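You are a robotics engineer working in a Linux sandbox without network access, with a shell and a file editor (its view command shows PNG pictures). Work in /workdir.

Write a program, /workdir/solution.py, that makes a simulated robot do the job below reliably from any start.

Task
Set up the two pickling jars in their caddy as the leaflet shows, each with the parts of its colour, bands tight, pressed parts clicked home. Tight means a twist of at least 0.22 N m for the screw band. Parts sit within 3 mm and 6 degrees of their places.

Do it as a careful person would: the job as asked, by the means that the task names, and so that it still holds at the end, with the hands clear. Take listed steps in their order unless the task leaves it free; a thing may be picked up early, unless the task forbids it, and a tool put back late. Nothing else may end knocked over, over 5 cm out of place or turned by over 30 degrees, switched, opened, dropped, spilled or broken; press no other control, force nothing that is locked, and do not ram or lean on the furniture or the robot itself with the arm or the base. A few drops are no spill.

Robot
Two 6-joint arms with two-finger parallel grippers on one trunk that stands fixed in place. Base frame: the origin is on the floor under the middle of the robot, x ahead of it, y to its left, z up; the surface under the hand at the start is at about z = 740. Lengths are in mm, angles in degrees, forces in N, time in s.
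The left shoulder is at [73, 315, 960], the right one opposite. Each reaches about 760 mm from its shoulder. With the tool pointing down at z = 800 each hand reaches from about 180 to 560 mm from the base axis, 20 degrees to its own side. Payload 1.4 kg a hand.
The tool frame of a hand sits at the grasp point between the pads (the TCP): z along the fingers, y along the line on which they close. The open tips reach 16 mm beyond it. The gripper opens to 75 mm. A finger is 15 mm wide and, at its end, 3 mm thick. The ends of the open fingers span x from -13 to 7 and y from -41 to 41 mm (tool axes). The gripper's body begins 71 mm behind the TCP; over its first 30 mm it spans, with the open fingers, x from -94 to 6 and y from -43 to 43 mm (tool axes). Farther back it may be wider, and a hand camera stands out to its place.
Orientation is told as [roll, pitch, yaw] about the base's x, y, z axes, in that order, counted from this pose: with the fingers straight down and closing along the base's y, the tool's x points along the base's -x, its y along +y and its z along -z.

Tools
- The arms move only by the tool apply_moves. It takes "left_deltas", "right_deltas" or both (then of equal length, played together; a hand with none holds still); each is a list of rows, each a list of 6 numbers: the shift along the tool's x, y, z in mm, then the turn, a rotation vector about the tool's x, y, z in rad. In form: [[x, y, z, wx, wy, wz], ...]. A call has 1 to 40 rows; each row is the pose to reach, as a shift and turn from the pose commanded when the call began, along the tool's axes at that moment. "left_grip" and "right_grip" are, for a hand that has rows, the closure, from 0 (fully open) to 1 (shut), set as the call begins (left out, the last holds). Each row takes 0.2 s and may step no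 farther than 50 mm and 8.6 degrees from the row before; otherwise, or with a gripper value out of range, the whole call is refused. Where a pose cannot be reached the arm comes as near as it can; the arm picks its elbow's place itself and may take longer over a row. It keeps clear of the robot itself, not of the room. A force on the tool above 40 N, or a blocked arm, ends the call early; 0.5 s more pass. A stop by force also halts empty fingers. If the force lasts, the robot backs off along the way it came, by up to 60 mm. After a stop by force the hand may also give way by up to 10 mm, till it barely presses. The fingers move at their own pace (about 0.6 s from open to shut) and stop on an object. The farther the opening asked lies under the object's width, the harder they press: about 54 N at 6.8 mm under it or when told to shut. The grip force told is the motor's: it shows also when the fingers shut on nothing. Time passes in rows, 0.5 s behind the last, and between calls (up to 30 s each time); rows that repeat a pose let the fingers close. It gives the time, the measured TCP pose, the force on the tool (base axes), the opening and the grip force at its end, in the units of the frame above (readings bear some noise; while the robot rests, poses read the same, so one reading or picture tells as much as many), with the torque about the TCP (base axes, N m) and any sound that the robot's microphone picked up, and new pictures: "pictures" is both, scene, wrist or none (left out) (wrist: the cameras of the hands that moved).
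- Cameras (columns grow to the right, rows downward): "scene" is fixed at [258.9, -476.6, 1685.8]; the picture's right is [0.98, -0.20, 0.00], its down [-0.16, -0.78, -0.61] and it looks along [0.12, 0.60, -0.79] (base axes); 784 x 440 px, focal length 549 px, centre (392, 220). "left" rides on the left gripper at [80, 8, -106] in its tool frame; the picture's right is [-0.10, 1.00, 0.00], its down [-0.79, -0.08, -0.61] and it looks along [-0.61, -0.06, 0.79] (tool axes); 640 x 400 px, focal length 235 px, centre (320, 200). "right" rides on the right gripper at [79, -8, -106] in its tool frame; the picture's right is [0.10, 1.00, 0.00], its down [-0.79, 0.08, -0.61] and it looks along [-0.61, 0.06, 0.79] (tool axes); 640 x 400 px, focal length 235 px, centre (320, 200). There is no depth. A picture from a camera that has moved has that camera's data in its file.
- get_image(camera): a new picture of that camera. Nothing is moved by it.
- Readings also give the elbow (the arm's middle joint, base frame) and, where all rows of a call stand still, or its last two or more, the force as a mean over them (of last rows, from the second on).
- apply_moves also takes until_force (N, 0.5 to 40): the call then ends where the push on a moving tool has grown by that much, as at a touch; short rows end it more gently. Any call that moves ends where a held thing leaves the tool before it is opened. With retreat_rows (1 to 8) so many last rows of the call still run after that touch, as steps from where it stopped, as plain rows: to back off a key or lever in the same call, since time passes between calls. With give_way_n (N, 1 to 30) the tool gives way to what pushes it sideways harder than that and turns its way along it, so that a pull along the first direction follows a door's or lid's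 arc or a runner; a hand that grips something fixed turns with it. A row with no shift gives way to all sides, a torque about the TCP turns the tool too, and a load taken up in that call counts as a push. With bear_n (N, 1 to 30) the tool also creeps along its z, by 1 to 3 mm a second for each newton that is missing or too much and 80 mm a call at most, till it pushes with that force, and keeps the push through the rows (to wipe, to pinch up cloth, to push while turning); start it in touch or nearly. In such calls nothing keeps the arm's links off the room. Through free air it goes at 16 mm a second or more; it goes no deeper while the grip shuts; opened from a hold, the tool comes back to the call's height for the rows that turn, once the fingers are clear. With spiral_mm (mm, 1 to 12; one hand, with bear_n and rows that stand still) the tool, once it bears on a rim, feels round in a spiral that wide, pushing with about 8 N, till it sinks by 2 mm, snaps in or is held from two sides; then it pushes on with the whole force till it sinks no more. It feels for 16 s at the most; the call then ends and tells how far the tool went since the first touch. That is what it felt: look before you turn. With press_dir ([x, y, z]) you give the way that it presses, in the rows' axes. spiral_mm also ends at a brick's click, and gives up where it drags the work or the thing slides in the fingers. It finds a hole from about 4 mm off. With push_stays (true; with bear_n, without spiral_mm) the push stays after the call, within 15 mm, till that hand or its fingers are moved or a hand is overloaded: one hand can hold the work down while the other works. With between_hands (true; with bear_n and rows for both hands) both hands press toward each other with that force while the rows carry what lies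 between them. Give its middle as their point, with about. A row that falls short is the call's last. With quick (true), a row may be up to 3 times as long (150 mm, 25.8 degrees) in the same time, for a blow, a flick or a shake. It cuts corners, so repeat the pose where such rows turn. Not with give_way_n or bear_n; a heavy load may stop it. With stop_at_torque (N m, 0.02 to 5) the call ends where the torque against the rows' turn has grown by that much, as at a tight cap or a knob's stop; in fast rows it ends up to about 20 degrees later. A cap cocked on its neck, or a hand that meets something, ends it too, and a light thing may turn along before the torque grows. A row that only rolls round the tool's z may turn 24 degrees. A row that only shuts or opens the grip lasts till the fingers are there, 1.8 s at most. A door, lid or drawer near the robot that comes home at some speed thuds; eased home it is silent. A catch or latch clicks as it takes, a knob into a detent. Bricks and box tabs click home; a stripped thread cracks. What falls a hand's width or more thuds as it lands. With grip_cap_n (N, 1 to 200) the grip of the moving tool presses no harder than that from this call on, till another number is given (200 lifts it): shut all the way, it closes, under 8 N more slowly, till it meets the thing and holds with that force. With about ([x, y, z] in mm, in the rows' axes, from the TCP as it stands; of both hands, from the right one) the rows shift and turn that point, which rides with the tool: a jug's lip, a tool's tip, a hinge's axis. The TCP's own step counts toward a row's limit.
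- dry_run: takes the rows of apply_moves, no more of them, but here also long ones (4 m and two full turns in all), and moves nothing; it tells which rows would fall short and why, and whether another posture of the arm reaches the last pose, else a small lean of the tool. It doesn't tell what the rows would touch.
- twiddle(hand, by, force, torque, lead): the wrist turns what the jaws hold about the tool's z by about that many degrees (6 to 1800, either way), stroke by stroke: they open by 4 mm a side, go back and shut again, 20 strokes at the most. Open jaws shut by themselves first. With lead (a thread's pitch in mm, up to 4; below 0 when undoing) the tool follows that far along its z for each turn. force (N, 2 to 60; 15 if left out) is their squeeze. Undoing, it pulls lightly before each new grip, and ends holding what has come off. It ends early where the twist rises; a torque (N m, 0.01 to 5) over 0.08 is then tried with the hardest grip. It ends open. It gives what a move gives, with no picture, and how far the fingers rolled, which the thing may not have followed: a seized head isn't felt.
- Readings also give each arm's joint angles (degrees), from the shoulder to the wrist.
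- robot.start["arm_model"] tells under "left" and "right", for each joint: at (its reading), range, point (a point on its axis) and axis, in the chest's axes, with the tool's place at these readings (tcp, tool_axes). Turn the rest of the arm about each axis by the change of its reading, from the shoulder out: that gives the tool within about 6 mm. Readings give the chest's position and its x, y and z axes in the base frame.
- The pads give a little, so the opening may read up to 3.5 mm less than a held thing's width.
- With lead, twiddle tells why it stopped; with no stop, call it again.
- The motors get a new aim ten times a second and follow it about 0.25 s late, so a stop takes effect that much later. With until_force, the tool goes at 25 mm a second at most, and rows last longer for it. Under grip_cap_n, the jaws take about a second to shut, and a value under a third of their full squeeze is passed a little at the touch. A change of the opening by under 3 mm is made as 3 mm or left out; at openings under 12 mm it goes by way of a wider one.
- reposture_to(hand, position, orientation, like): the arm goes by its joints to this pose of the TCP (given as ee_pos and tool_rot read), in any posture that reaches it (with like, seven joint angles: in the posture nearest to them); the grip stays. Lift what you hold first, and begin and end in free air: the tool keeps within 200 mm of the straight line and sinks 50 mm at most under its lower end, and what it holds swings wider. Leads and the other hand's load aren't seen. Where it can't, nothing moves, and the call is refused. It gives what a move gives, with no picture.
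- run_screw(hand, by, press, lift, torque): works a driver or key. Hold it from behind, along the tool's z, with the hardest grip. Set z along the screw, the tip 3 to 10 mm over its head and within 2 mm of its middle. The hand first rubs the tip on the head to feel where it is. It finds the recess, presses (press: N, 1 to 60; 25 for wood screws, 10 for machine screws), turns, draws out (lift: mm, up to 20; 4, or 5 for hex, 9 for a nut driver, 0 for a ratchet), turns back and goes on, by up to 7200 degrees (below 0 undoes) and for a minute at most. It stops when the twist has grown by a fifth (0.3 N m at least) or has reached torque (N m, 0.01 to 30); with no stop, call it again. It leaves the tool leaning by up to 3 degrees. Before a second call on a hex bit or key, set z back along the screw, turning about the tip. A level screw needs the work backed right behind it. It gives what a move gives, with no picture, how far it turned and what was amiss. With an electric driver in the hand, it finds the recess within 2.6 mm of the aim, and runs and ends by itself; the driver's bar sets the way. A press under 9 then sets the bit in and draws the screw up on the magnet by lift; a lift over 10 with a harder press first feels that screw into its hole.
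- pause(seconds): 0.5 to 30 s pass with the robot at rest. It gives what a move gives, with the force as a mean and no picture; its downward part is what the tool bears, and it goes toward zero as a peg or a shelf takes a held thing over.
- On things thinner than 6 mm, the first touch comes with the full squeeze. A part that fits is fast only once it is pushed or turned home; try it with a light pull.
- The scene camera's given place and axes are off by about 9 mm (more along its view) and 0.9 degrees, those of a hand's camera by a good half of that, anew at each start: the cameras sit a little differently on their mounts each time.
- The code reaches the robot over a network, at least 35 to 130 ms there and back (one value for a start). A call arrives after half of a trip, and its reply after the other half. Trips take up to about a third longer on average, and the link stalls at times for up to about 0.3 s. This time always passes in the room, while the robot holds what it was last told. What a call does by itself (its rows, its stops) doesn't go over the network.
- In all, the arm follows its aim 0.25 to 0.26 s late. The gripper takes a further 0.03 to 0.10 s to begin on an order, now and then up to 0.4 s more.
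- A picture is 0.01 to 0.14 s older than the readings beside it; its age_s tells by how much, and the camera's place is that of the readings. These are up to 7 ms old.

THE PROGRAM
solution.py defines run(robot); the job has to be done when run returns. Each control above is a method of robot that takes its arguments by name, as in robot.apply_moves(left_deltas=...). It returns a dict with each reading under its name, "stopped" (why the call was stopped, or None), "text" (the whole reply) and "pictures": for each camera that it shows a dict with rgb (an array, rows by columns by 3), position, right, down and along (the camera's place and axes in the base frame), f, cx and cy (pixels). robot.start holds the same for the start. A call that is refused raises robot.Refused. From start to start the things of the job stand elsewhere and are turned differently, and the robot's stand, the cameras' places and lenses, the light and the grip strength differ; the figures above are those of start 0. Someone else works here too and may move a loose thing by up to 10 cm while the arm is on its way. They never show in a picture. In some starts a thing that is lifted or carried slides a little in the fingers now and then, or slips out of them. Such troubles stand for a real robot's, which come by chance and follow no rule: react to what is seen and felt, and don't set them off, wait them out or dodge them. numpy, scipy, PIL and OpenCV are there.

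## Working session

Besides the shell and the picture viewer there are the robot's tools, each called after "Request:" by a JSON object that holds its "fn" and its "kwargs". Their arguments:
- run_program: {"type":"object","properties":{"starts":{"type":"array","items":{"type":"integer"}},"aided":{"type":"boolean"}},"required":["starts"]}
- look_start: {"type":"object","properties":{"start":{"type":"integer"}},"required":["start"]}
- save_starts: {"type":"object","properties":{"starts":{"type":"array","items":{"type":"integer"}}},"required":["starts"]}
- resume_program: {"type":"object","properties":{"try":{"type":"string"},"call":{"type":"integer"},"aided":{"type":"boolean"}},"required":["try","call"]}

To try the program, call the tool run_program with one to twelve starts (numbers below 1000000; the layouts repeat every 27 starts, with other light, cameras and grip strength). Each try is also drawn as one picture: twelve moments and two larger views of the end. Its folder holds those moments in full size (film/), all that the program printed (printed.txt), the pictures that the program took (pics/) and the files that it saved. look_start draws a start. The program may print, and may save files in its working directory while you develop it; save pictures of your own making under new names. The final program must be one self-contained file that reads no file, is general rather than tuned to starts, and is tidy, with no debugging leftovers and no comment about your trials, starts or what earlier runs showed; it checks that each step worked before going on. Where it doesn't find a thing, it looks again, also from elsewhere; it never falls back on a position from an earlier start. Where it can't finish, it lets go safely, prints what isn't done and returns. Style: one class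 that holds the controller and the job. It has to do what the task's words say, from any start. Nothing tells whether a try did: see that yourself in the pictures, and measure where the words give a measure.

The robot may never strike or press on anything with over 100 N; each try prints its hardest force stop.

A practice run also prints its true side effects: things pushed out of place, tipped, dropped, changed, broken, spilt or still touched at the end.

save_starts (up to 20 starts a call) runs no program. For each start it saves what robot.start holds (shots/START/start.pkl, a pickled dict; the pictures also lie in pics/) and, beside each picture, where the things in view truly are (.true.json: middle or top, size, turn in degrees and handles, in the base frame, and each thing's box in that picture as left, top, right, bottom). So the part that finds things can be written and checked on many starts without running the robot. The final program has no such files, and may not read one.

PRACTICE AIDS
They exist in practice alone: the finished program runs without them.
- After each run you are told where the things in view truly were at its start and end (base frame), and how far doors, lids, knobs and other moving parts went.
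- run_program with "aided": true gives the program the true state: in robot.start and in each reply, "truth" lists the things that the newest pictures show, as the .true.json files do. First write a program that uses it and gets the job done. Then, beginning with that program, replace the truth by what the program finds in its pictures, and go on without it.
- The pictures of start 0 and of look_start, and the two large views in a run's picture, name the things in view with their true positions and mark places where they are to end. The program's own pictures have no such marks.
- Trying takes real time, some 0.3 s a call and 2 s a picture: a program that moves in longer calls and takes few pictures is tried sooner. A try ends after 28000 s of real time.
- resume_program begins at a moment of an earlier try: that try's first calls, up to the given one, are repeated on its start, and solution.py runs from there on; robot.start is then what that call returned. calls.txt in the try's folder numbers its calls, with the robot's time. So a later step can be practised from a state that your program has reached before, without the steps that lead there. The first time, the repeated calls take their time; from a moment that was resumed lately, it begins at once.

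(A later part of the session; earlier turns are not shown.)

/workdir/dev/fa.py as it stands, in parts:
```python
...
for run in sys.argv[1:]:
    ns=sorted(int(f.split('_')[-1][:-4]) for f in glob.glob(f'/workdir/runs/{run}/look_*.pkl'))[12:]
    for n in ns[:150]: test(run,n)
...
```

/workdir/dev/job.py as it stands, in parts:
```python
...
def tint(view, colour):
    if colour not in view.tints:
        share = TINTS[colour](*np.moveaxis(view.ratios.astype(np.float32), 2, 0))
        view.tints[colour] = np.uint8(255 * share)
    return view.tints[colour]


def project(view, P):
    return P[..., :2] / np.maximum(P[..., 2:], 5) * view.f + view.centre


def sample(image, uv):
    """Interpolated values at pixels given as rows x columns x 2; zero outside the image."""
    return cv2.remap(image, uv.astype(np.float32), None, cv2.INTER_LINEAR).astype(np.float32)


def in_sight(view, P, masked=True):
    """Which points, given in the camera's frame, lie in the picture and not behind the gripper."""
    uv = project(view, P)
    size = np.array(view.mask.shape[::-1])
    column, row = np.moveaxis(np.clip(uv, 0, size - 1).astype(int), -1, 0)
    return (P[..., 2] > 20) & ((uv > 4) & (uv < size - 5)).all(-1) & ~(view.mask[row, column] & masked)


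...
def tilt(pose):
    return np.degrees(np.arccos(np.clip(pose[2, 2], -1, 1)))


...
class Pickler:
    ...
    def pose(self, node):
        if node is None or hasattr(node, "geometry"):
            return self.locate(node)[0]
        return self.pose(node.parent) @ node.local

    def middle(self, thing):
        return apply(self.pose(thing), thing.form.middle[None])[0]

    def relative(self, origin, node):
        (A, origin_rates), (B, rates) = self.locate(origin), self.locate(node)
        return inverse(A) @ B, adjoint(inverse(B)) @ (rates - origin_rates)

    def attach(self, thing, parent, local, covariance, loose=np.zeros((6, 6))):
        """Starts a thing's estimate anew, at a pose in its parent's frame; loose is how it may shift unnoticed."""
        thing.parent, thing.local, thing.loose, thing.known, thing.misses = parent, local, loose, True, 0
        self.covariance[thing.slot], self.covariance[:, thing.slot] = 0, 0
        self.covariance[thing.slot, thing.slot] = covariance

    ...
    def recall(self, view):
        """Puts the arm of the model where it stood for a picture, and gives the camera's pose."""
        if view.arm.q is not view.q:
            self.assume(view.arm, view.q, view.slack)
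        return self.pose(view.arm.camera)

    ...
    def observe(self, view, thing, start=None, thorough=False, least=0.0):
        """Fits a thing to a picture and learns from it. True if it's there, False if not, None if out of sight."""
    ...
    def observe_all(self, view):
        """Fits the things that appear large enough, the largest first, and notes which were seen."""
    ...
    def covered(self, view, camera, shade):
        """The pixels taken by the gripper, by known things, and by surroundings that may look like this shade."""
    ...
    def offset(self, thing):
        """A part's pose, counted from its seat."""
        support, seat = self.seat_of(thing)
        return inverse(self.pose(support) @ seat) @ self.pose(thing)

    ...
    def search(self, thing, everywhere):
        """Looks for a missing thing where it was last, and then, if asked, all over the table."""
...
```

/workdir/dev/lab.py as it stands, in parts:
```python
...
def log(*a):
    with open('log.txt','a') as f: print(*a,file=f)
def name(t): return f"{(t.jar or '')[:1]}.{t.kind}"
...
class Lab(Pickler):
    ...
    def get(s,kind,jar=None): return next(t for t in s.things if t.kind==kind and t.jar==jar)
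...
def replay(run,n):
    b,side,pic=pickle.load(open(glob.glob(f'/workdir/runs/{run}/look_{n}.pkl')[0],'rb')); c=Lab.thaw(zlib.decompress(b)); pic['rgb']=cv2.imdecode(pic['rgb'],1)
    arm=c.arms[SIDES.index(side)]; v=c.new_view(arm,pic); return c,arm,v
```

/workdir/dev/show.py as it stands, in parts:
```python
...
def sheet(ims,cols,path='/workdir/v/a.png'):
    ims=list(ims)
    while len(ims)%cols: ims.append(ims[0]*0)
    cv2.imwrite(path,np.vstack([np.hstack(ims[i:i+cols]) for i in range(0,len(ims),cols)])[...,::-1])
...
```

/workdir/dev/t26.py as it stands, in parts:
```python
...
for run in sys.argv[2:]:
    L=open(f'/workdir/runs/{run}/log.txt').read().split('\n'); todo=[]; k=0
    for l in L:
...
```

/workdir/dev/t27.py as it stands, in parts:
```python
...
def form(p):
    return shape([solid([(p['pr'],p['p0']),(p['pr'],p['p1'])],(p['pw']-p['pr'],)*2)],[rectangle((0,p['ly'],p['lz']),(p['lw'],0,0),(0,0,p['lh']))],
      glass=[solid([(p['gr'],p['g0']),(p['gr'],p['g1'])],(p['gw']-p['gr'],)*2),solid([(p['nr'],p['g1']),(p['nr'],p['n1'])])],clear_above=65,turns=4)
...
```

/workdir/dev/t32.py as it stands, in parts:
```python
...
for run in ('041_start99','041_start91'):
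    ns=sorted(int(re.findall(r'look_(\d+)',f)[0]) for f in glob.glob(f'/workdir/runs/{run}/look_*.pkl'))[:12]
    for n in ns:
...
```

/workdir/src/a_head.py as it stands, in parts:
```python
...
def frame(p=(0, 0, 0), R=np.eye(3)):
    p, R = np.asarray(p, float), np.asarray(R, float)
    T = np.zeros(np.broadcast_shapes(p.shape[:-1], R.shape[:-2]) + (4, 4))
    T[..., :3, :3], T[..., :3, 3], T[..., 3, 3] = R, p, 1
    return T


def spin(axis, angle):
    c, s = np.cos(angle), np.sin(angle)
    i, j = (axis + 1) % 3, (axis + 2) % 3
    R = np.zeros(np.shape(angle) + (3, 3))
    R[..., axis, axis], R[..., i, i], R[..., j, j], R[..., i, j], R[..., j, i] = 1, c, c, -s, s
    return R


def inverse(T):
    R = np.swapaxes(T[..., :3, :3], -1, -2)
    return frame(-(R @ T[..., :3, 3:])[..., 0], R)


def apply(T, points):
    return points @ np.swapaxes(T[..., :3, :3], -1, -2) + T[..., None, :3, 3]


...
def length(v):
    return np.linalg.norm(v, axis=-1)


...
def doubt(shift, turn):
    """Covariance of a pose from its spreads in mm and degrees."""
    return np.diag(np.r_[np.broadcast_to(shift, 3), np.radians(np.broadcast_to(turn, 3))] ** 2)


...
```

View /workdir/v/a.png

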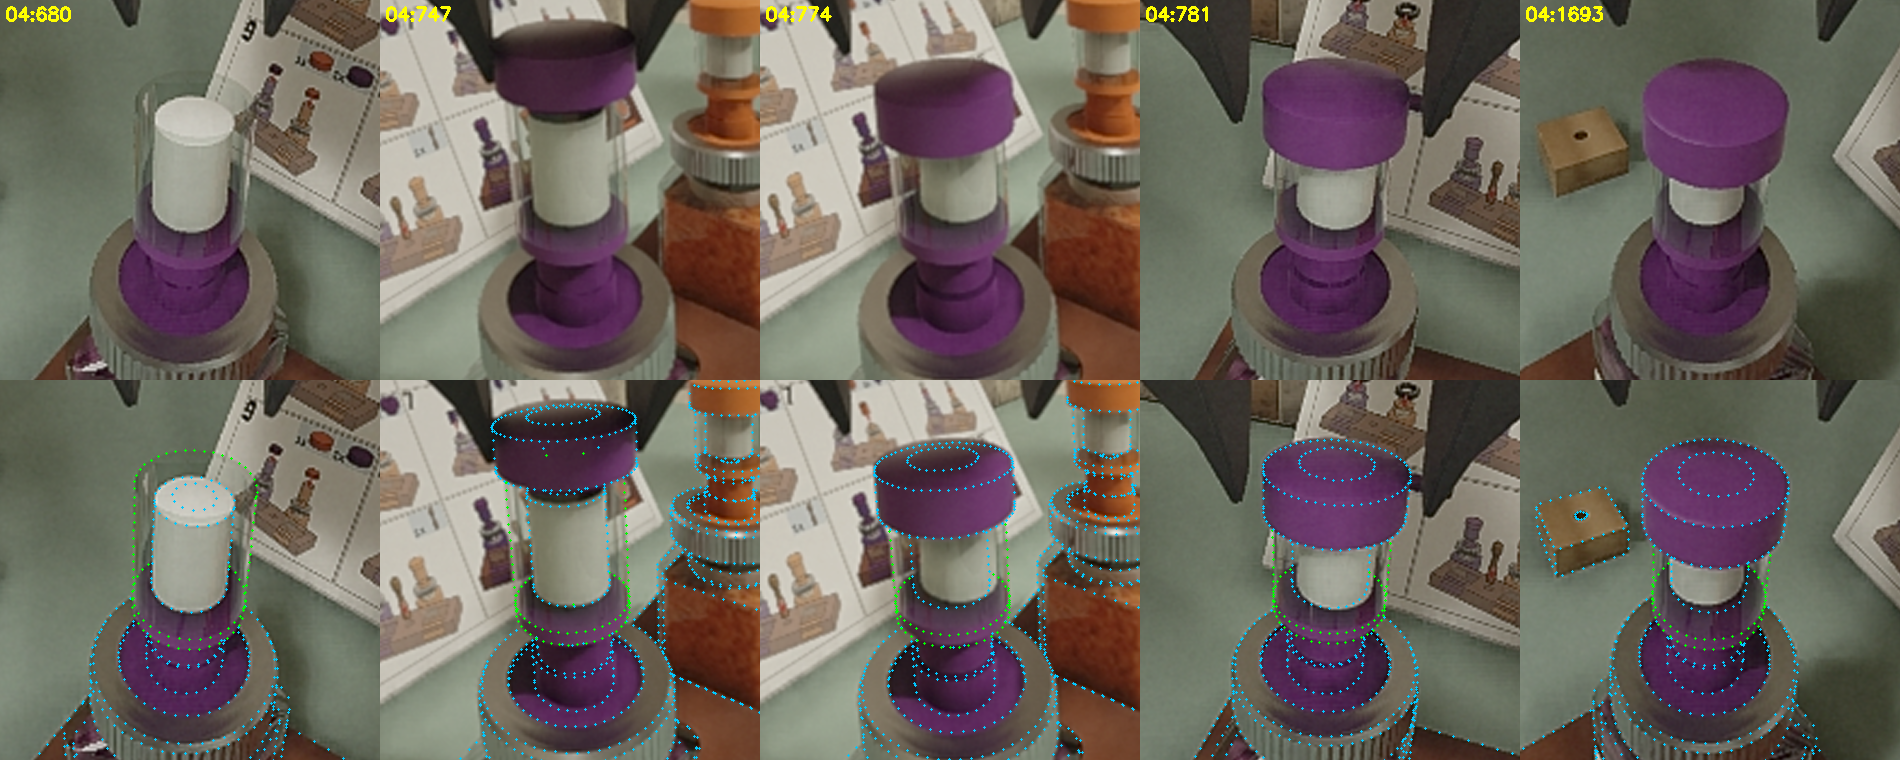

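```bash
cd /workdir/dev; cat > bells.py <<'E'
# bell offsets (base axes) in the looks after each bell was let go
from lab import *
import re
for run in sys.argv[1:]:
    L=open(f'/workdir/runs/{run}/log.txt').read()
    for col in 'po':
        m=re.search(rf'== {col}.bell at call (\d+)[^\n]*\n DONE',L)
        if not m: continue
        n0=int(m.group(1)); caps=[int(x) for x in re.findall(rf'== {col}.cap at call (\d+)[^\n]*\n DONE',L)]
        ns=sorted(n for n in (int(re.search(r'look_(\d+)',f).group(1)) for f in glob.glob(f'/workdir/runs/{run}/look_*.pkl')) if n>=n0)
        if len(ns)>40: ns=ns[:22]+ns[-12:]
        out=[]
        for n in ns:
            c,arm,v=replay(run,n); b=c.get('bell','purple' if col=='p' else 'orange'); a=b.parent
            if length(c.middle(b)-c.pose(arm.camera)[:3,3])>260: continue
            c.observe_all(v)
            if not a.seen: continue
            c.attach(b,a,frame((0,0,26)),doubt((1.5,1.5,0.15),(1.5,1.5,0)))
            if c.observe(v,b,thorough=True) and b.fitted.count>25:
                d=c.pose(a)[:3,:3]@apply(c.offset(b),b.form.middle[None])[0]
                out.append(f"{'|' if caps and n>=caps[0] else ''}{n}:({d[0]:.1f},{d[1]:.1f} t{tilt(c.offset(b)):.0f})")
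        print(run[-8:],col,' '.join(out),flush=True)
E
(timeout 560 python bells.py 043_start111 043_start104 043_start126 043_start103 043_start105 > /tmp/b1.txt 2>&1 &) ; timeout 560 python bells.py 043_start106 043_start108 043_start110 043_start112 041_start93 041_start97 > /tmp/b2.txt 2>&1; sleep 20; cat /tmp/b1.txt /tmp/b2.txt
```

```text
start111 p 803:(0.9,-0.3 t1) 815:(0.5,0.0 t0) 820:(0.5,0.2 t0) 822:(0.4,-0.1 t0) 827:(0.5,-0.1 t0) 832:(0.5,0.1 t0) 848:(0.5,0.1 t0) 890:(0.6,-0.3 t1) 894:(0.6,-0.3 t1) |922:(-0.4,2.7 t1) |926:(-0.2,2.6 t0) |935:(-0.6,2.6 t1)
start111 o 774:(-0.8,-0.1 t0) 786:(-1.0,-0.3 t0) 791:(-0.7,-0.6 t0) 799:(-0.7,-0.6 t0) 803:(-0.6,-0.7 t1) 815:(-0.9,-0.2 t0) 820:(-0.9,-0.2 t0) 822:(-0.9,-0.3 t1) 827:(-1.0,-0.2 t0) 832:(-0.8,-0.2 t0) |922:(-0.9,-0.4 t0) |926:(-0.6,-0.6 t0) |935:(-0.9,-0.3 t0)
start104 p 680:(-0.2,0.1 t0) 694:(-0.2,0.1 t0) 701:(-0.1,0.2 t0) 706:(-0.1,0.2 t0) 722:(-0.1,0.1 t0) 738:(-0.4,0.4 t1) 744:(-0.4,0.1 t1) 747:(-0.4,0.1 t1) 774:(-0.8,-2.7 t1) 781:(-0.1,-1.7 t1) 816:(1.3,2.8 t1) 1664:(-0.3,2.2 t0) |1705:(-0.0,2.5 t1) |1709:(0.1,2.2 t1) |1714:(-0.0,2.3 t1) |1717:(0.0,2.2 t1) |1726:(-0.1,2.5 t0)
start104 o 646:(1.0,-0.2 t0) 676:(0.9,-0.5 t0) 680:(0.9,-0.4 t0) 694:(1.0,-0.3 t0) 701:(1.2,-0.3 t0) 706:(1.1,-0.4 t1) |1705:(1.1,-0.6 t0) |1709:(1.1,-0.8 t0) |1714:(1.4,-0.9 t0) |1717:(1.5,-0.9 t0) |1726:(1.5,-0.6 t0)
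start126 p 768:(-1.4,-2.3 t1)
start103 p 734:(0.2,-0.6 t0) 749:(0.5,-0.6 t0) 752:(0.4,-0.5 t0) 756:(0.5,-0.3 t0) 760:(0.4,-0.2 t0) 775:(0.2,-0.4 t1) 778:(0.3,-0.6 t1) |838:(0.5,-0.4 t0) |842:(0.9,-0.1 t0) |851:(0.7,-0.3 t0)
start103 o 760:(-0.0,0.6 t0) 775:(0.0,0.1 t0) 778:(-0.2,0.5 t1) 791:(0.3,0.1 t0) 807:(-0.0,0.7 t1) 810:(0.1,0.6 t0) |838:(0.3,0.3 t0) |842:(0.3,0.3 t1) |851:(0.5,0.1 t1)
start105 p 763:(-0.3,-0.4 t0) 782:(-0.2,-0.3 t0) 787:(-0.3,-0.5 t0) 795:(-0.3,-0.5 t0) 799:(-0.3,-0.5 t0) 813:(-0.2,-0.5 t1) 817:(-0.1,-0.4 t1) 822:(-0.1,-0.4 t1) 827:(-0.1,-0.4 t1) |898:(-0.6,-0.7 t1) |902:(-0.1,-0.5 t1) |911:(-0.4,-0.6 t1)
start105 o 799:(-0.3,0.0 t0) 817:(-0.2,-0.4 t0) 822:(-0.3,-0.2 t0) 827:(-0.2,0.1 t1) 860:(-0.3,-0.0 t1) 866:(-0.4,0.1 t1) 870:(-0.3,0.0 t1) |898:(-0.1,-0.4 t0) |902:(-0.2,-0.3 t0) |911:(-0.3,-0.4 t1)
start106 p 1218:(0.8,-0.3 t0) 1237:(1.2,-0.8 t0) 1243:(0.8,-1.1 t0) 1247:(1.1,-0.6 t0) 1265:(0.9,-0.3 t1) 1268:(1.3,-0.3 t2) 1273:(1.4,-0.3 t1) 1278:(1.5,-0.3 t2) |1294:(1.2,-0.1 t0) |1382:(0.8,-0.0 t1) |1387:(1.1,0.0 t1) |1400:(1.4,-0.0 t1) |1403:(0.2,-0.1 t0) |1405:(0.7,-0.4 t1) |1414:(0.1,-0.2 t0) |1416:(1.3,-0.1 t1) |1420:(1.7,0.3 t0) |1425:(1.8,0.2 t0) |1428:(2.6,0.4 t0) |1440:(0.3,-0.1 t0) |1453:(-0.0,-0.2 t2)
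start106 o 1247:(0.4,1.1 t0) 1265:(0.7,1.3 t0) 1268:(0.7,1.2 t0) 1273:(0.6,1.5 t0) 1278:(0.8,1.0 t0) 1294:(0.5,1.4 t0) 1307:(0.3,1.0 t1) 1311:(0.3,1.0 t1) 1316:(0.2,0.9 t1) 1321:(0.3,1.0 t1) 1331:(0.4,1.0 t1) |1363:(1.0,1.0 t1) |1372:(1.5,0.5 t1) |1377:(1.6,0.3 t1) |1382:(1.9,0.3 t1) |1387:(1.7,0.4 t1) |1400:(1.3,0.6 t1) |1403:(2.4,0.1 t1) |1405:(-0.3,1.0 t2) |1414:(2.5,0.0 t1) |1416:(1.4,0.8 t1) |1420:(1.9,0.4 t1) |1425:(1.1,0.5 t1) |1428:(2.1,0.1 t1) |1440:(1.2,0.6 t1) |1453:(2.4,0.0 t1)
start108 p 599:(-0.0,-0.5 t0) 625:(-0.2,-0.2 t0) 629:(-0.4,-0.3 t0) 643:(-0.1,-0.4 t0) 649:(-0.0,-0.4 t0) 651:(-0.1,-0.5 t0) |713:(0.1,-0.2 t0) |720:(0.6,-0.0 t0) |725:(0.5,-0.1 t0) |734:(0.1,-0.3 t0)
start108 o 629:(0.1,-0.3 t0) 643:(0.2,-0.5 t1) 649:(0.3,-0.6 t0) 651:(0.2,-0.6 t0) 667:(0.2,-0.5 t1) 680:(0.1,-0.3 t0) 683:(0.2,-0.3 t0) |713:(0.2,-0.3 t0) |720:(0.3,-0.5 t1) |725:(0.2,-0.4 t1) |734:(0.1,-0.2 t0)
start110 p 680:(0.5,-1.0 t0) 697:(0.3,-0.6 t0) 700:(0.4,-0.7 t0) 706:(0.4,-0.6 t0) 710:(0.4,-0.6 t1) 724:(0.7,-0.9 t0) 727:(0.6,-1.0 t1) |801:(0.9,-0.8 t0) |808:(-0.1,-0.3 t0) |813:(1.1,-0.6 t0) |822:(0.8,-0.7 t0)
start110 o 710:(-0.0,0.7 t0) 724:(-0.2,0.5 t0) 727:(-0.2,0.3 t0) 743:(-0.1,0.5 t0) 759:(-0.4,0.6 t0) 767:(-0.4,0.6 t1) 771:(-0.3,0.7 t1) |787:(-0.2,1.1 t0) |801:(-0.2,0.7 t1) |808:(0.3,0.6 t1) |813:(0.3,0.4 t1) |822:(0.0,0.8 t1)
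start112 p 688:(-0.4,0.6 t0) 705:(-0.8,0.8 t0) 709:(-0.8,0.7 t0) 725:(-0.7,0.7 t0) 739:(-0.6,0.6 t0) 743:(-0.5,0.6 t0) |778:(-0.6,0.8 t0) |783:(-0.6,0.7 t0) |792:(-0.6,0.8 t0)
start112 o 653:(0.2,1.4 t0) 672:(0.4,0.8 t0) 679:(0.4,0.7 t0) 684:(0.5,0.5 t0) 688:(0.3,0.9 t0) 705:(0.1,1.3 t0) 709:(-0.0,1.3 t1) |778:(0.0,1.0 t1) |783:(0.4,1.2 t1) |792:(0.1,1.2 t1)
_start93 p 1177:(0.2,-1.5 t0) 1191:(0.0,-1.3 t0) 1200:(0.0,-1.2 t0) 1205:(0.0,-1.5 t0) 1210:(0.2,-1.5 t0) 1215:(0.0,-1.4 t0) 1228:(0.1,-1.4 t0) 1246:(0.2,-1.5 t0) 1255:(0.1,-1.6 t0) 1260:(0.2,-1.6 t0) 1265:(0.1,-1.7 t0) 1270:(0.2,-1.6 t0) 1284:(0.1,-1.6 t0) 1289:(0.2,-1.6 t1) 1294:(0.2,-1.6 t0) 1299:(0.2,-1.6 t0) |1445:(0.5,-1.8 t1) |1454:(0.4,-1.8 t1) |1459:(0.6,-1.8 t1) |1464:(0.5,-1.9 t1) |1469:(0.5,-1.9 t1) |1483:(0.6,-1.9 t1) |1488:(0.6,-1.8 t1) |1493:(0.5,-1.8 t1) |1496:(0.7,-1.8 t1) |1505:(0.5,-1.7 t1)
_start93 o 1109:(-0.3,-0.4 t0) 1136:(-0.6,-0.8 t0) 1141:(-0.5,-0.9 t0) 1146:(-0.5,-0.8 t0) 1151:(-0.6,-0.8 t0) 1158:(-0.4,-1.0 t0) 1163:(-0.5,-1.0 t0) 1168:(-0.4,-1.0 t0) 1173:(-0.5,-0.9 t0) 1177:(-0.5,-0.9 t0) 1191:(-0.3,-0.5 t0) 1200:(-0.4,-0.5 t0) 1205:(-0.4,-0.5 t0) 1210:(-0.3,-0.6 t0) 1215:(-0.4,-0.5 t0) |1445:(-0.2,-0.7 t0) |1454:(0.1,-0.9 t1) |1459:(0.2,-1.0 t1) |1464:(0.2,-0.9 t1) |1469:(0.1,-0.9 t1) |1483:(0.2,-1.0 t1) |1488:(0.2,-1.0 t1) |1493:(0.5,-1.1 t1) |1496:(0.3,-0.9 t1) |1505:(-0.3,-0.6 t0)
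_start97 p 739:(-0.2,-0.5 t0) 755:(-0.1,-0.5 t0) 761:(-0.2,-0.6 t0) 766:(-0.3,-0.6 t0) 771:(-0.2,-0.4 t0) 789:(-0.2,-0.5 t0) 826:(-0.2,-0.6 t0) 830:(-0.3,-0.6 t0) |861:(-0.0,-0.4 t1) |864:(-0.1,-0.3 t1) |866:(0.3,0.0 t1) |877:(-0.2,-0.4 t1)
_start97 o 689:(0.4,1.4 t1) 726:(0.4,1.2 t0) 731:(0.5,0.9 t0) 735:(0.5,1.0 t0) 739:(0.4,0.9 t0) 755:(0.3,1.0 t0) 761:(0.3,1.0 t0) 766:(0.4,1.1 t0) 771:(0.4,1.4 t1) |861:(0.6,0.9 t1) |864:(1.2,0.7 t1) |866:(1.4,0.5 t1) |877:(0.4,0.9 t1)
```

```bash
cd /workdir/dev; sed -n '/== p.cap at call/,/== .tamper/p' ../runs/043_start111/log.txt | cut -c1-200 | tail -32; echo; sed -n '/== p.bell at call/,/== o.bell/p' ../runs/043_start126/log.txt | cut -c1-200 | tail -26
```

```text
== p.cap at call 876 t 1436.7 real 51105
 plan p.cap right cost 2.3 [437.  56. 760.] yaw 46 lean -25 -> seat [ 550. -124.  929.] yaw 20 lean -25 (0.1s)
   look 880: p.cap(103,0.97,0.75)
  settle [880-880] 3 10  F [-0.5 -0.4 -0.5] Mz 0.01 w 54.8
    glide 881 miss [0.17 0.19 2.22] 0.2 F [ 0.  -1.1  1.2]
   look 882: p.cap(116,0.96,0.74)
    glide 883 miss [-1.02 -0.38 -0.31] 0.3 F [-0.7 -0.2  0.4]
    glide 884 miss [ 0.45  0.6  -0.11] 0.3 F [-0.4  0.6  0.3]
  settle [882-884] 1.0 0.9 6  F [-0.4  0.6  0.3] Mz 0.01 w 54.8
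  close_on [882-886]  F [-0.5 -0.2  1.4] Mz 0.01 w 37.9
    glide 887 miss [-1.35 -1.04 -5.32] 0.8 F [ 0.1 -1.  -0.8]
   look 888: p.cap(121,0.97,0.70)
 plan p.cap right cost 1.8 held -> seat [ 550. -123.  928.] yaw 20 lean -25 (0.0s)
   look 890: p.airlock(107,0.52,0.86) p.cap(121,0.97,0.64) off [ 0.5  0.3 30.5] tilt 0.7
    glide 891 miss [ 0.02  0.33 -1.58] 0.2 F [2.4 1.5 0.8]
  settle [890-891] 2 4 off [-0.2  0.2 18.4] tilt 0.2 F [2.4 1.5 0.8] Mz -0.01 w 37.9
    glide 892 miss [0.16 0.16 3.76] 0.2 F [ 0.9 -0.4  0.7]
    glide 893 miss [ 0.02  0.2  -0.86] 0.3 F [1.7 1.1 0.5]
  settle [891-893] 0.7 1.5 off [-0.1  0.1 13.6] tilt 0.2 F [1.7 1.1 0.5] Mz 0.03 w 37.9
   look 894: p.lid(30,1.00,0.60) p.airlock(98,0.54,0.85) p.cap(121,0.97,0.65) off [-0.1 -0.1 13.1] tilt 0.2
    glide 895 miss [ 0.   -0.13 -1.21] 0.3 F [-2.9 -0.4 -0.6]
    glide 896 miss [ 0.24 -0.3   1.15] 0.2 F [1.  0.9 0.7]
  bear [896-898] 4 off [0.2 0.7 1.1] tilt 0.2 F [-0.3  0.1  1.6] Mz -0.01 w 37.9
  insert [888-898] off [0.2 0.7 1.1] tilt 0.2 F [-0.3  0.1  1.6] Mz -0.01 w 37.9
   [904] heard: snap
  press [898-906] off [0.  0.  0.2] tilt 0.4 F [-1.  -0.2 -1.2] Mz -0.01 w 37.9
    glide 909 miss [0.39 0.18 0.87] 0.0 F [-1.1 -1.  -0.9]
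   look 910: p.airlock(77,0.53,0.87) p.cap(105,1.00,0.67)
  leave [906-910]  F [-1.1 -1.  -0.9] Mz 0.0 w 49.0
== p.cap at call 910 t 1492.1 real 51198
 DONE p.cap [0.2 0.4 0.3] tilt 0.2 
== .tamper at call 910 t 1492.1 real 51198

   look 749: p.lid(39,1.00,0.67) p.band(188,0.93,0.91) p.grommet(24,1.00,0.70) p.airlock(133,0.73,0.82) p.bell(91,0.42,0.40) off [-0.3  4.6  6.3] tilt 1.1
    glide 750 miss [-0.16 -0.77  4.07] 0.6 F [-1.   1.6  0.3]
    glide 751 miss [ 0.25 -0.99  3.95] 0.1 F [-1.1  0.9 -0.2]
    glide 752 miss [ 0.54 -0.85  3.56] 0.2 F [ 1.1 -0.4  3. ]
    glide 753 miss [ 0.4  -0.81  3.37] 0.2 F [-2.   1.2  1.1]
  settle [749-753] 0.7 1.5 off [-0.  -1.8 12.4] tilt 0.2 F [-2.   1.2  1.1] Mz -0.03 w 20.5
   look 754: p.lid(35,1.00,0.86) p.band(177,0.87,0.88) p.grommet(12,1.00,0.81) p.airlock(139,0.65,0.86) p.bell(90,0.62,0.71) off [ 0.8 -4.2  9.4] tilt 0.5
    glide 755 miss [ 2.06 -1.3   0.66] 0.3 F [ 3.6 -2.4  1.1]
    glide 756 miss [ 1.71 -0.73  0.25] 0.4 F [-0.5  0.  -0.3]
    glide 757 miss [ 0.57 -0.38  0.39] 0.2 F [ 1.  -1.2 -0.9]
    glide 758 miss [ 0.42 -0.52  0.75] 0.1 F [ 2.  -1.5  0.4]
  settle [754-758] 0.7 1.5 off [ 0.2 -1.5  9.8] tilt 0.1 F [ 2.  -1.5  0.4] Mz -0.04 w 20.5
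   look 759: p.lid(36,1.00,0.81) p.band(178,0.87,0.86) p.airlock(132,0.65,0.85) p.bell(91,0.59,0.69) off [ 0.2 -1.7  9.4] tilt 0.1
    glide 760 miss [ 0.84 -0.56  0.33] 0.2 F [ 0.7  0.4 -1.1]
    glide 761 miss [ 1.06 -0.98  1.32] 0.2 F [ 1.6 -1.   0.1]
    glide 762 miss [ 1.26 -1.53  1.73] 0.5 F [-0.2  0.8 -0.5]
    glide 763 miss [ 2.03 -1.86  2.77] 0.8 F [ 1.9 -1.1 -0.3]
  settle [759-763] 0.7 1.5 off [ 0.7 -4.1 11.9] tilt 0.8 F [ 1.9 -1.1 -0.3] Mz -0.04 w 20.5
   look 764: p.lid(36,1.00,0.71) p.band(177,0.89,0.89) p.airlock(141,0.67,0.81) p.bell(91,0.63,0.66) off [ 0.1 -4.4 11.8] tilt 0.9
  insert [687-764] off [ 0.1 -4.4 11.8] tilt 0.9 F [ 1.9 -1.1 -0.3] Mz -0.04 w 20.5
    glide 767 miss [ 0.31 -0.39  5.06] 0.7 F [-1.2  1.  -0.2]
   look 768: p.airlock(132,0.63,0.86) p.bell(82,1.00,0.67)
  leave [764-768]  F [-1.2  1.  -0.2] Mz 0.01 w 31.5
== p.bell at call 768 t 1335.2 real 50927
 DONE p.bell [-2.  -1.3 -0.4] tilt 1.3 
== o.bell at call 768 t 1335.2 real 50927
```

```bash
cd /workdir/dev; sed -n '/== p.bell at call/,/== o.bell/p' ../runs/043_start126/log.txt | grep -v "glide" | cut -c1-200 | head -60
```

```text
== p.bell at call 671 t 1218.5 real 50724
 plan p.bell left cost 9.2 [670. 158. 780.] yaw -15 lean -40 -> RELAY [336. -35. 780.] yaw -48 lean -40 (3.7s)
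   look 675: p.bell(83,1.00,0.74)
  settle [675-675] 3 10  F [ 0.2  0.5 -0.4] Mz 0.03 w 38.2
   look 677: p.bell(91,1.00,0.70)
  settle [677-683] 1.0 0.9 6  F [-1.2 -0.4  0.3] Mz 0.02 w 38.2
  close_on [677-685]  F [ 1.9 -0.5  0.1] Mz 0.01 w 20.5
   look 687: p.bell(93,0.56,0.62)
 plan p.bell left cost 6.0 held -> seat [467.  -0. 924.] yaw -40 lean -37 (0.0s)
   look 689: p.airlock(185,0.75,0.78) p.bell(93,0.52,0.69) off [-0.2  1.9 52.3] tilt 2.3
  settle [689-690] 2 4 off [-0.3 -0.7 45.5] tilt 0.1 F [ 1.  -0.9  0.8] Mz 0.04 w 20.5
  settle [690-694] 0.7 1.5 off [-0.2 -0.7 38.6] tilt 0.2 F [1.1 0.3 1.5] Mz 0.0 w 20.5
   look 695: p.airlock(184,0.76,0.81) p.bell(93,0.43,0.72) off [-1.  -0.9 38.3] tilt 0.3
  settle [695-699] 0.7 1.5 off [-0.6  1.4 37.6] tilt 0.3 F [-1.7  0.2  0.6] Mz 0.01 w 20.5
   look 700: p.airlock(175,0.75,0.82) p.bell(93,0.64,0.69) off [-0.8  0.9 37.7] tilt 0.3
  settle [700-702] 0.7 1.5 off [-0.6  0.  38.4] tilt 0.1 F [ 0.9 -0.3 -0.2] Mz -0.04 w 20.5
   look 703: p.airlock(185,0.75,0.78) p.bell(93,0.63,0.69) off [ 0.3  0.5 38.2] tilt 0.2
  bear [704-706] 3 off [-1.4  4.6 25. ] tilt 1.2 F [ 0.5  0.3 -1.6] Mz -0.01 w 20.5
  bear [707-709] 3 off [-0.4  1.7 23.7] tilt 0.3 F [-1.1  0.6 -1.3] Mz 0.0 w 20.5
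  settle [709-713] 2 4 off [-4.2 11.5 31. ] tilt 3.4 F [-0.5  0.  -5.5] Mz -0.02 w 20.5
  settle [713-717] 0.7 1.5 off [ 0.5 -1.2 39.1] tilt 0.3 F [ 0.  -0.2  0.1] Mz -0.01 w 20.5
   look 718: p.airlock(185,0.77,0.82) p.bell(91,0.72,0.43) off [ 0.5  0.5 30.4] tilt 2.9
  bear [720-722] 3 off [-0.9  1.1 24. ] tilt 0.2 F [-2.3  1.1  0. ] Mz -0.01 w 20.5
  settle [722-723] 2 4 off [-0.7 -0.6 41.5] tilt 0.3 F [-0.8  0.3 -1.5] Mz 0.0 w 20.5
  settle [723-725] 0.7 1.5 off [-0.8 -1.3 38.9] tilt 0.1 F [ 0.4 -0.6 -0.1] Mz -0.02 w 20.5
   look 726: p.airlock(175,0.76,0.80) p.bell(91,0.71,0.40) off [-0.5 -1.3 38.6] tilt 0.6
  bear [727-729] 3 off [-3.4  8.  22.6] tilt 2.0 F [ 0.1 -0.1 -0.2] Mz 0.0 w 20.5
  bear [730-732] 3 off [-0.1 -1.9 25.3] tilt 0.5 F [ 0.4  1.1 -0.5] Mz -0.02 w 20.5
  settle [732-733] 2 4 off [-0.3 -0.  40.9] tilt 0.3 F [-0.8  0.4 -0.7] Mz 0.01 w 20.5
  settle [733-735] 0.7 1.5 off [ 1.1 -0.1 37.7] tilt 0.1 F [ 2.  -0.4  0.1] Mz 0.02 w 20.5
   look 736: p.airlock(176,0.76,0.80) p.bell(91,0.72,0.42) off [ 0.2 -0.1 37.3] tilt 0.2
  settle [736-738] 0.7 1.5 off [ 1.4 -0.1 37.1] tilt 0.1 F [ 0.9 -1.   0.1] Mz 0.0 w 20.5
   look 739: p.airlock(176,0.76,0.80) p.bell(91,0.74,0.41) off [ 1.4 -0.1 36.9] tilt 0.1
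  bear [740-742] 3 off [-2.5 10.6 19.4] tilt 2.5 F [-1.3  0.7 -0.3] Mz 0.0 w 20.5
  settle [744-748] 0.7 1.5 off [-1.2  3.8  6.5] tilt 1.1 F [-0.7  1.2  1. ] Mz 0.0 w 20.5
   look 749: p.lid(39,1.00,0.67) p.band(188,0.93,0.91) p.grommet(24,1.00,0.70) p.airlock(133,0.73,0.82) p.bell(91,0.42,0.40) off [-0.3  4.6  6.3] tilt 1.1
  settle [749-753] 0.7 1.5 off [-0.  -1.8 12.4] tilt 0.2 F [-2.   1.2  1.1] Mz -0.03 w 20.5
   look 754: p.lid(35,1.00,0.86) p.band(177,0.87,0.88) p.grommet(12,1.00,0.81) p.airlock(139,0.65,0.86) p.bell(90,0.62,0.71) off [ 0.8 -4.2  9.4] tilt 0.5
  settle [754-758] 0.7 1.5 off [ 0.2 -1.5  9.8] tilt 0.1 F [ 2.  -1.5  0.4] Mz -0.04 w 20.5
   look 759: p.lid(36,1.00,0.81) p.band(178,0.87,0.86) p.airlock(132,0.65,0.85) p.bell(91,0.59,0.69) off [ 0.2 -1.7  9.4] tilt 0.1
  settle [759-763] 0.7 1.5 off [ 0.7 -4.1 11.9] tilt 0.8 F [ 1.9 -1.1 -0.3] Mz -0.04 w 20.5
   look 764: p.lid(36,1.00,0.71) p.band(177,0.89,0.89) p.airlock(141,0.67,0.81) p.bell(91,0.63,0.66) off [ 0.1 -4.4 11.8] tilt 0.9
  insert [687-764] off [ 0.1 -4.4 11.8] tilt 0.9 F [ 1.9 -1.1 -0.3] Mz -0.04 w 20.5
   look 768: p.airlock(132,0.63,0.86) p.bell(82,1.00,0.67)
  leave [764-768]  F [-1.2  1.  -0.2] Mz 0.01 w 31.5
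== p.bell at call 768 t 1335.2 real 50927
 DONE p.bell [-2.  -1.3 -0.4] tilt 1.3 
== o.bell at call 768 t 1335.2 real 50927
```

```bash
cd /workdir/dev; W=320 python zoom.py p.bell 45 043_start126:687 695 703 718 749 754 2>&1 | tail -3
```

```text
(no output)
```

View /workdir/v/a.png

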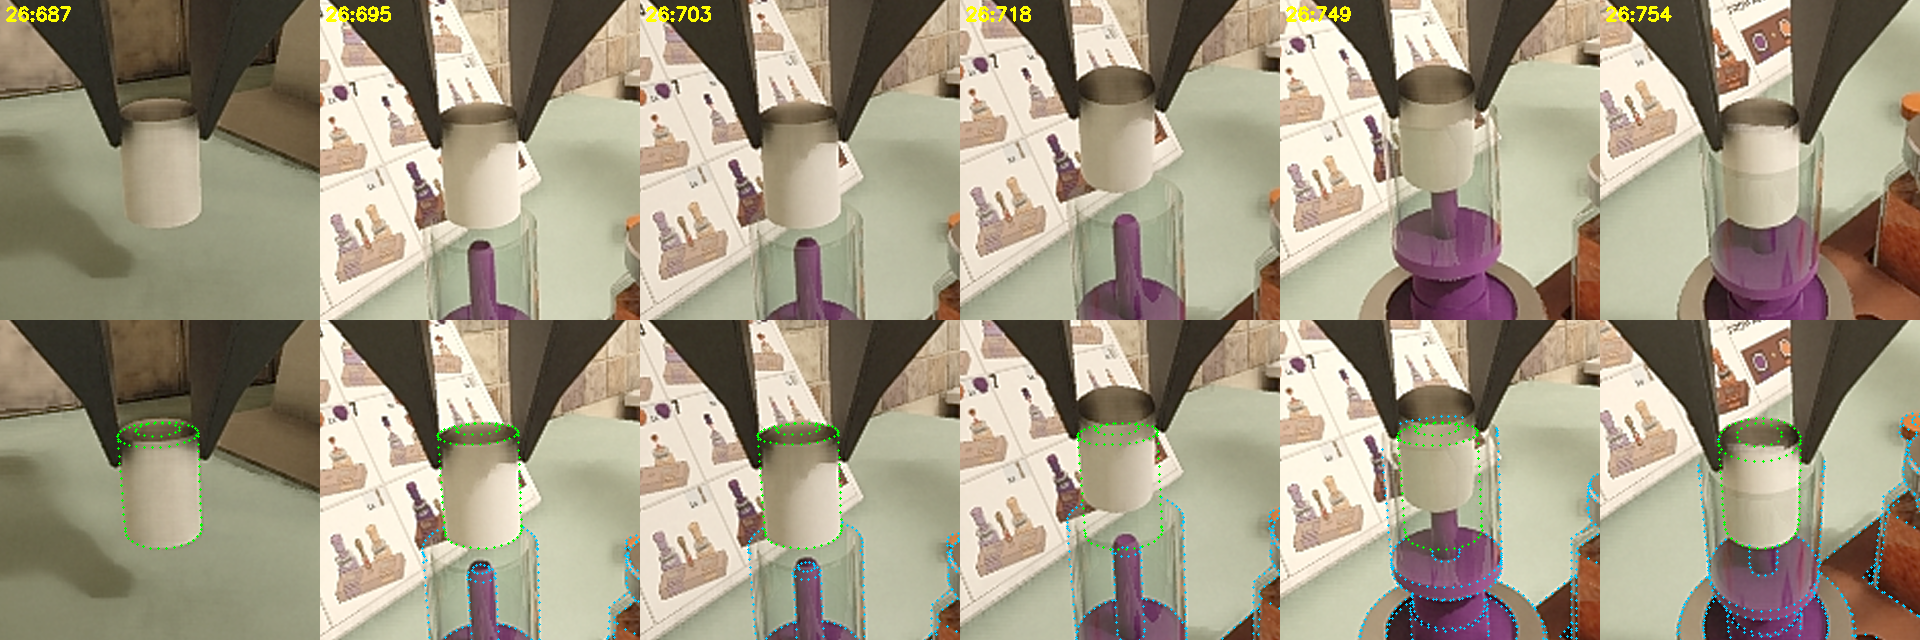

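```bash
cd /workdir/dev; grep -H IDENTIFIED ../runs/*/log.txt | sed 's#../runs/##; s#/log.txt##' | grep -v "043_start109" | cut -c1-110 | head -50
cat > ends.py <<'E'
from lab import *
def contrast(c,v,t):
    A=c.relative(v.arm.camera,t)[0]; out=[]
    R=t.form.radius; r=t.form.solids[-1].r[0]; way=spin(2,np.arange(24)*np.pi/12)[:,:,0]
    for z,sign in ((0,-1),(t.form.height-0.6,1)):
        eye=inverse(A)[:3,3]-z*UP; facing=sign*eye[2]/length(eye)
        if facing>0.25:
            P=np.array([way*k+z*UP for k in ((R+r)/2-0.2,r-2,r-4)])
            L=np.log(sample(v.rgb,project(v,apply(A,P))).mean(-1)+4)
            d=L[0]-L[1]
            out.append(f"{'top' if sign>0 else 'foot'} f{facing:.2f} d{length(eye):.0f} mean {d.mean():.2f} med {np.median(d):.2f} q75 {np.percentile(d,75):.2f} m2 {(L[0]-L[2]).mean():.2f} mx {(L[0].mean()-np.percentile(L[1:],25)):.2f}")
    return out
nm=sys.argv[1]
for a in sys.argv[2:]:
    if ':' in a: run,n=a.split(':')
    else: n=a
    try: c,arm,v=replay(run,n)
    except Exception as e: print(n,'none'); continue
    c.observe_all(v); t=next(t for t in c.things if name(t)==nm)
    if t.seen: print(run[-3:],n,f'tilt {tilt(c.pose(t)):.0f} s{t.fitted.support:.2f}',contrast(c,v,t))
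E
python ends.py p.bell 043_start109:683 685 703 706 709 711 729 732 735 737 755 758 761 763 781 784 947 950 979 984 987 992 1002 043_start126:675 677 687 695 043_start104:649 651 658 660; python ends.py o.bell 043_start104:611 613 621 623
```

```text
028_start46:IDENTIFIED [53] p.jar [488.  98. 791.] tilt 0.0 yaw -159.0
031_start30:IDENTIFIED [950] p.airlock [443. 262. 757.] tilt 90.0 yaw -2.0
031_start34:IDENTIFIED [658] p.bell [ 501. -370.  755.] tilt 0.0 yaw 136.0
036_start66:IDENTIFIED [80] o.jar [ 510. -306.  791.] tilt 0.0 yaw -156.0
036_start66:IDENTIFIED [1094] .tamper [ 257. -197.  751.] tilt 90.0 yaw -138.0
036_start66:IDENTIFIED [1130] .tamper [343. 100. 751.] tilt 90.0 yaw -30.0
036_start77:IDENTIFIED [569] p.grommet [530. 263. 748.] tilt 180.0 yaw -82.0
036_start77:IDENTIFIED [575] p.grommet [530. 262. 748.] tilt 180.0 yaw -107.0
039_start82:IDENTIFIED [425] p.grommet [358. 136. 749.] tilt 56.0 yaw -118.0
039_start82:IDENTIFIED [557] p.grommet [389. 134. 748.] tilt 0.0 yaw 41.0
039_start86:IDENTIFIED [98] o.jar [ 318. -283.  791.] tilt 0.0 yaw -108.0
039_start87:IDENTIFIED [736] o.bell [432.  12. 751.] tilt 90.0 yaw 150.0
039_start90:IDENTIFIED [575] p.airlock [333. 135. 757.] tilt 90.0 yaw -85.0
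041_start102:IDENTIFIED [464] p.grommet [455. 123. 751.] tilt 90.0 yaw -152.0
041_start102:IDENTIFIED [496] p.grommet [382. 358. 748.] tilt 0.0 yaw 125.0
043_start106:IDENTIFIED [142] o.jar [ 676. -260.  791.] tilt 0.0 yaw -161.0
043_start107:IDENTIFIED [509] p.grommet [396. -20. 751.] tilt 90.0 yaw -0.0
043_start107:IDENTIFIED [668] p.grommet [377.  44. 751.] tilt 90.0 yaw -33.0
043_start107:IDENTIFIED [1016] o.bell [ 738. -200.  755.] tilt 180.0 yaw 21.0
043_start107:IDENTIFIED [1041] o.bell [ 709. -187.  755.] tilt 180.0 yaw 35.0
043_start107:IDENTIFIED [1065] o.bell [ 684. -191.  755.] tilt 180.0 yaw 38.0
043_start107:IDENTIFIED [1071] o.bell [ 685. -189.  751.] tilt 90.0 yaw 65.0
043_start107:IDENTIFIED [1089] o.bell [ 685. -191.  755.] tilt 180.0 yaw 37.0
043_start126:IDENTIFIED [823] o.bell [ 879. -353.  751.] tilt 90.0 yaw -85.0
683 none
685 none
109 703 tilt 90 s0.89 []
109 706 tilt 90 s0.83 []
109 709 tilt 90 s0.81 []
109 711 tilt 90 s0.77 []
109 729 tilt 90 s0.84 []
109 732 tilt 90 s0.66 []
109 735 tilt 90 s0.70 ['foot f0.73 d127 mean 0.56 med 0.69 q75 1.10 m2 1.04 mx 1.33']
109 737 tilt 90 s0.64 ['foot f0.85 d107 mean 0.74 med 0.89 q75 1.32 m2 1.24 mx 1.68']
109 755 tilt 90 s0.88 []
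109 758 tilt 90 s0.81 []
109 761 tilt 90 s0.71 ['foot f0.68 d130 mean 0.49 med 0.60 q75 1.01 m2 0.94 mx 1.22']
109 763 tilt 90 s0.65 ['foot f0.79 d110 mean 0.69 med 0.69 q75 1.30 m2 1.16 mx 1.59']
109 781 tilt 90 s0.91 []
109 784 tilt 90 s0.67 []
109 947 tilt 90 s0.90 []
109 950 tilt 90 s0.76 []
109 979 tilt 0 s0.73 []
109 984 tilt 0 s0.77 ['top f0.64 d157 mean 0.59 med 0.48 q75 0.78 m2 0.57 mx 0.74']
109 987 tilt 0 s0.69 ['top f0.50 d140 mean 0.53 med 0.50 q75 0.73 m2 0.53 mx 0.64']
109 992 tilt 0 s0.72 ['top f0.47 d138 mean 0.95 med 0.96 q75 1.36 m2 1.17 mx 1.39']
109 1002 tilt 0 s0.65 ['top f0.47 d138 mean 1.37 med 1.34 q75 1.83 m2 1.53 mx 1.63']
126 675 tilt 0 s0.74 ['top f0.52 d146 mean -0.02 med -0.00 q75 0.04 m2 -0.01 mx 0.02']
126 677 tilt 0 s0.70 ['top f0.35 d133 mean -0.02 med -0.00 q75 0.04 m2 0.01 mx 0.04']
126 687 tilt 2 s0.62 ['top f0.30 d134 mean 0.08 med 0.13 q75 0.23 m2 0.03 mx 0.17']
126 695 tilt 0 s0.72 ['top f0.26 d132 mean 0.13 med 0.01 q75 0.41 m2 0.05 mx 0.24']
104 649 tilt 0 s0.78 ['top f0.62 d164 mean -0.02 med 0.00 q75 0.03 m2 -0.03 mx 0.00']
104 651 tilt 0 s0.73 ['top f0.49 d147 mean -0.08 med -0.05 q75 0.00 m2 -0.08 mx 0.07']
104 658 tilt 1 s0.74 ['top f0.44 d144 mean 0.03 med 0.07 q75 0.13 m2 0.05 mx 0.29']
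104 660 tilt 0 s0.74 ['top f0.44 d144 mean -0.11 med -0.12 q75 0.01 m2 -0.15 mx -0.06']
104 611 tilt 0 s0.80 ['top f0.67 d165 mean 0.00 med 0.01 q75 0.05 m2 -0.02 mx 0.04']
104 613 tilt 0 s0.71 ['top f0.55 d147 mean 0.03 med 0.03 q75 0.19 m2 0.03 mx 0.09']
104 621 tilt 1 s0.74 ['top f0.52 d145 mean 0.09 med 0.02 q75 0.32 m2 0.10 mx 0.34']
104 623 tilt 0 s0.65 ['top f0.52 d145 mean -0.07 med -0.05 q75 0.03 m2 -0.13 mx 0.03']
```

```bash
cd /workdir/dev; head -1 ../runs/043_start126/log.txt | cut -c1-700; grep -n -E "FOUND|LOST" ../runs/043_start126/log.txt | cut -c1-200 | head; cat > t126.py <<'E'
from lab import *
import re
run='043_start126'
ns=sorted(int(re.search(r'look_(\d+)',f).group(1)) for f in glob.glob(f'/workdir/runs/{run}/look_*.pkl'))
ims=[]
for n in [n for n in ns if n<70 or 768<n<824]:
    c,arm,v=replay(run,n); cam=c.recall(v); P=apply(inverse(cam),np.array([[304,-441,755.]]))
    if not in_sight(v,P,False)[0]: continue
    uv=project(v,P)[0]; r=60*v.f/P[0,2]; W=240;k=W/2/r; M=np.array([[-k,0,W/2+k*uv[0]],[0,-k,W/2+k*uv[1]]])
    im=cv2.warpAffine(v.rgb,M,(W,W),flags=cv2.INTER_CUBIC); cv2.putText(im,f'{n}',(5,20),0,.6,(255,255,0),2)
    t=np.dstack([tint(v,'white')]*3)
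    if c.leaflet is not None: t[...,0]=np.where(c.covered(v,cam,'white'),160,t[...,0])
    ims.append((im,cv2.warpAffine(t,M,(W,W),flags=cv2.INTER_NEAREST)))
ims=ims[:16]; print(len(ims)); n=8; rows=[]
for i in range(0,len(ims),n):
    part=ims[i:i+n]; pad=[ims[0][0]*0]*(n-len(part)); rows+=[a for a,b in part]+pad+[b for a,b in part]+pad
sheet(rows,n)
E
python t126.py
```

```text
  inspect [251. 395. 740.]
20:   look 54: .caddy!(141,0.11,0.05) LOST .caddy [ 469. -143.  740.]
22:   look 56: FOUND .caddy [472. -74. 740.]
750:   look 819: FOUND o.bell [ 863. -358.  751.]
14
```

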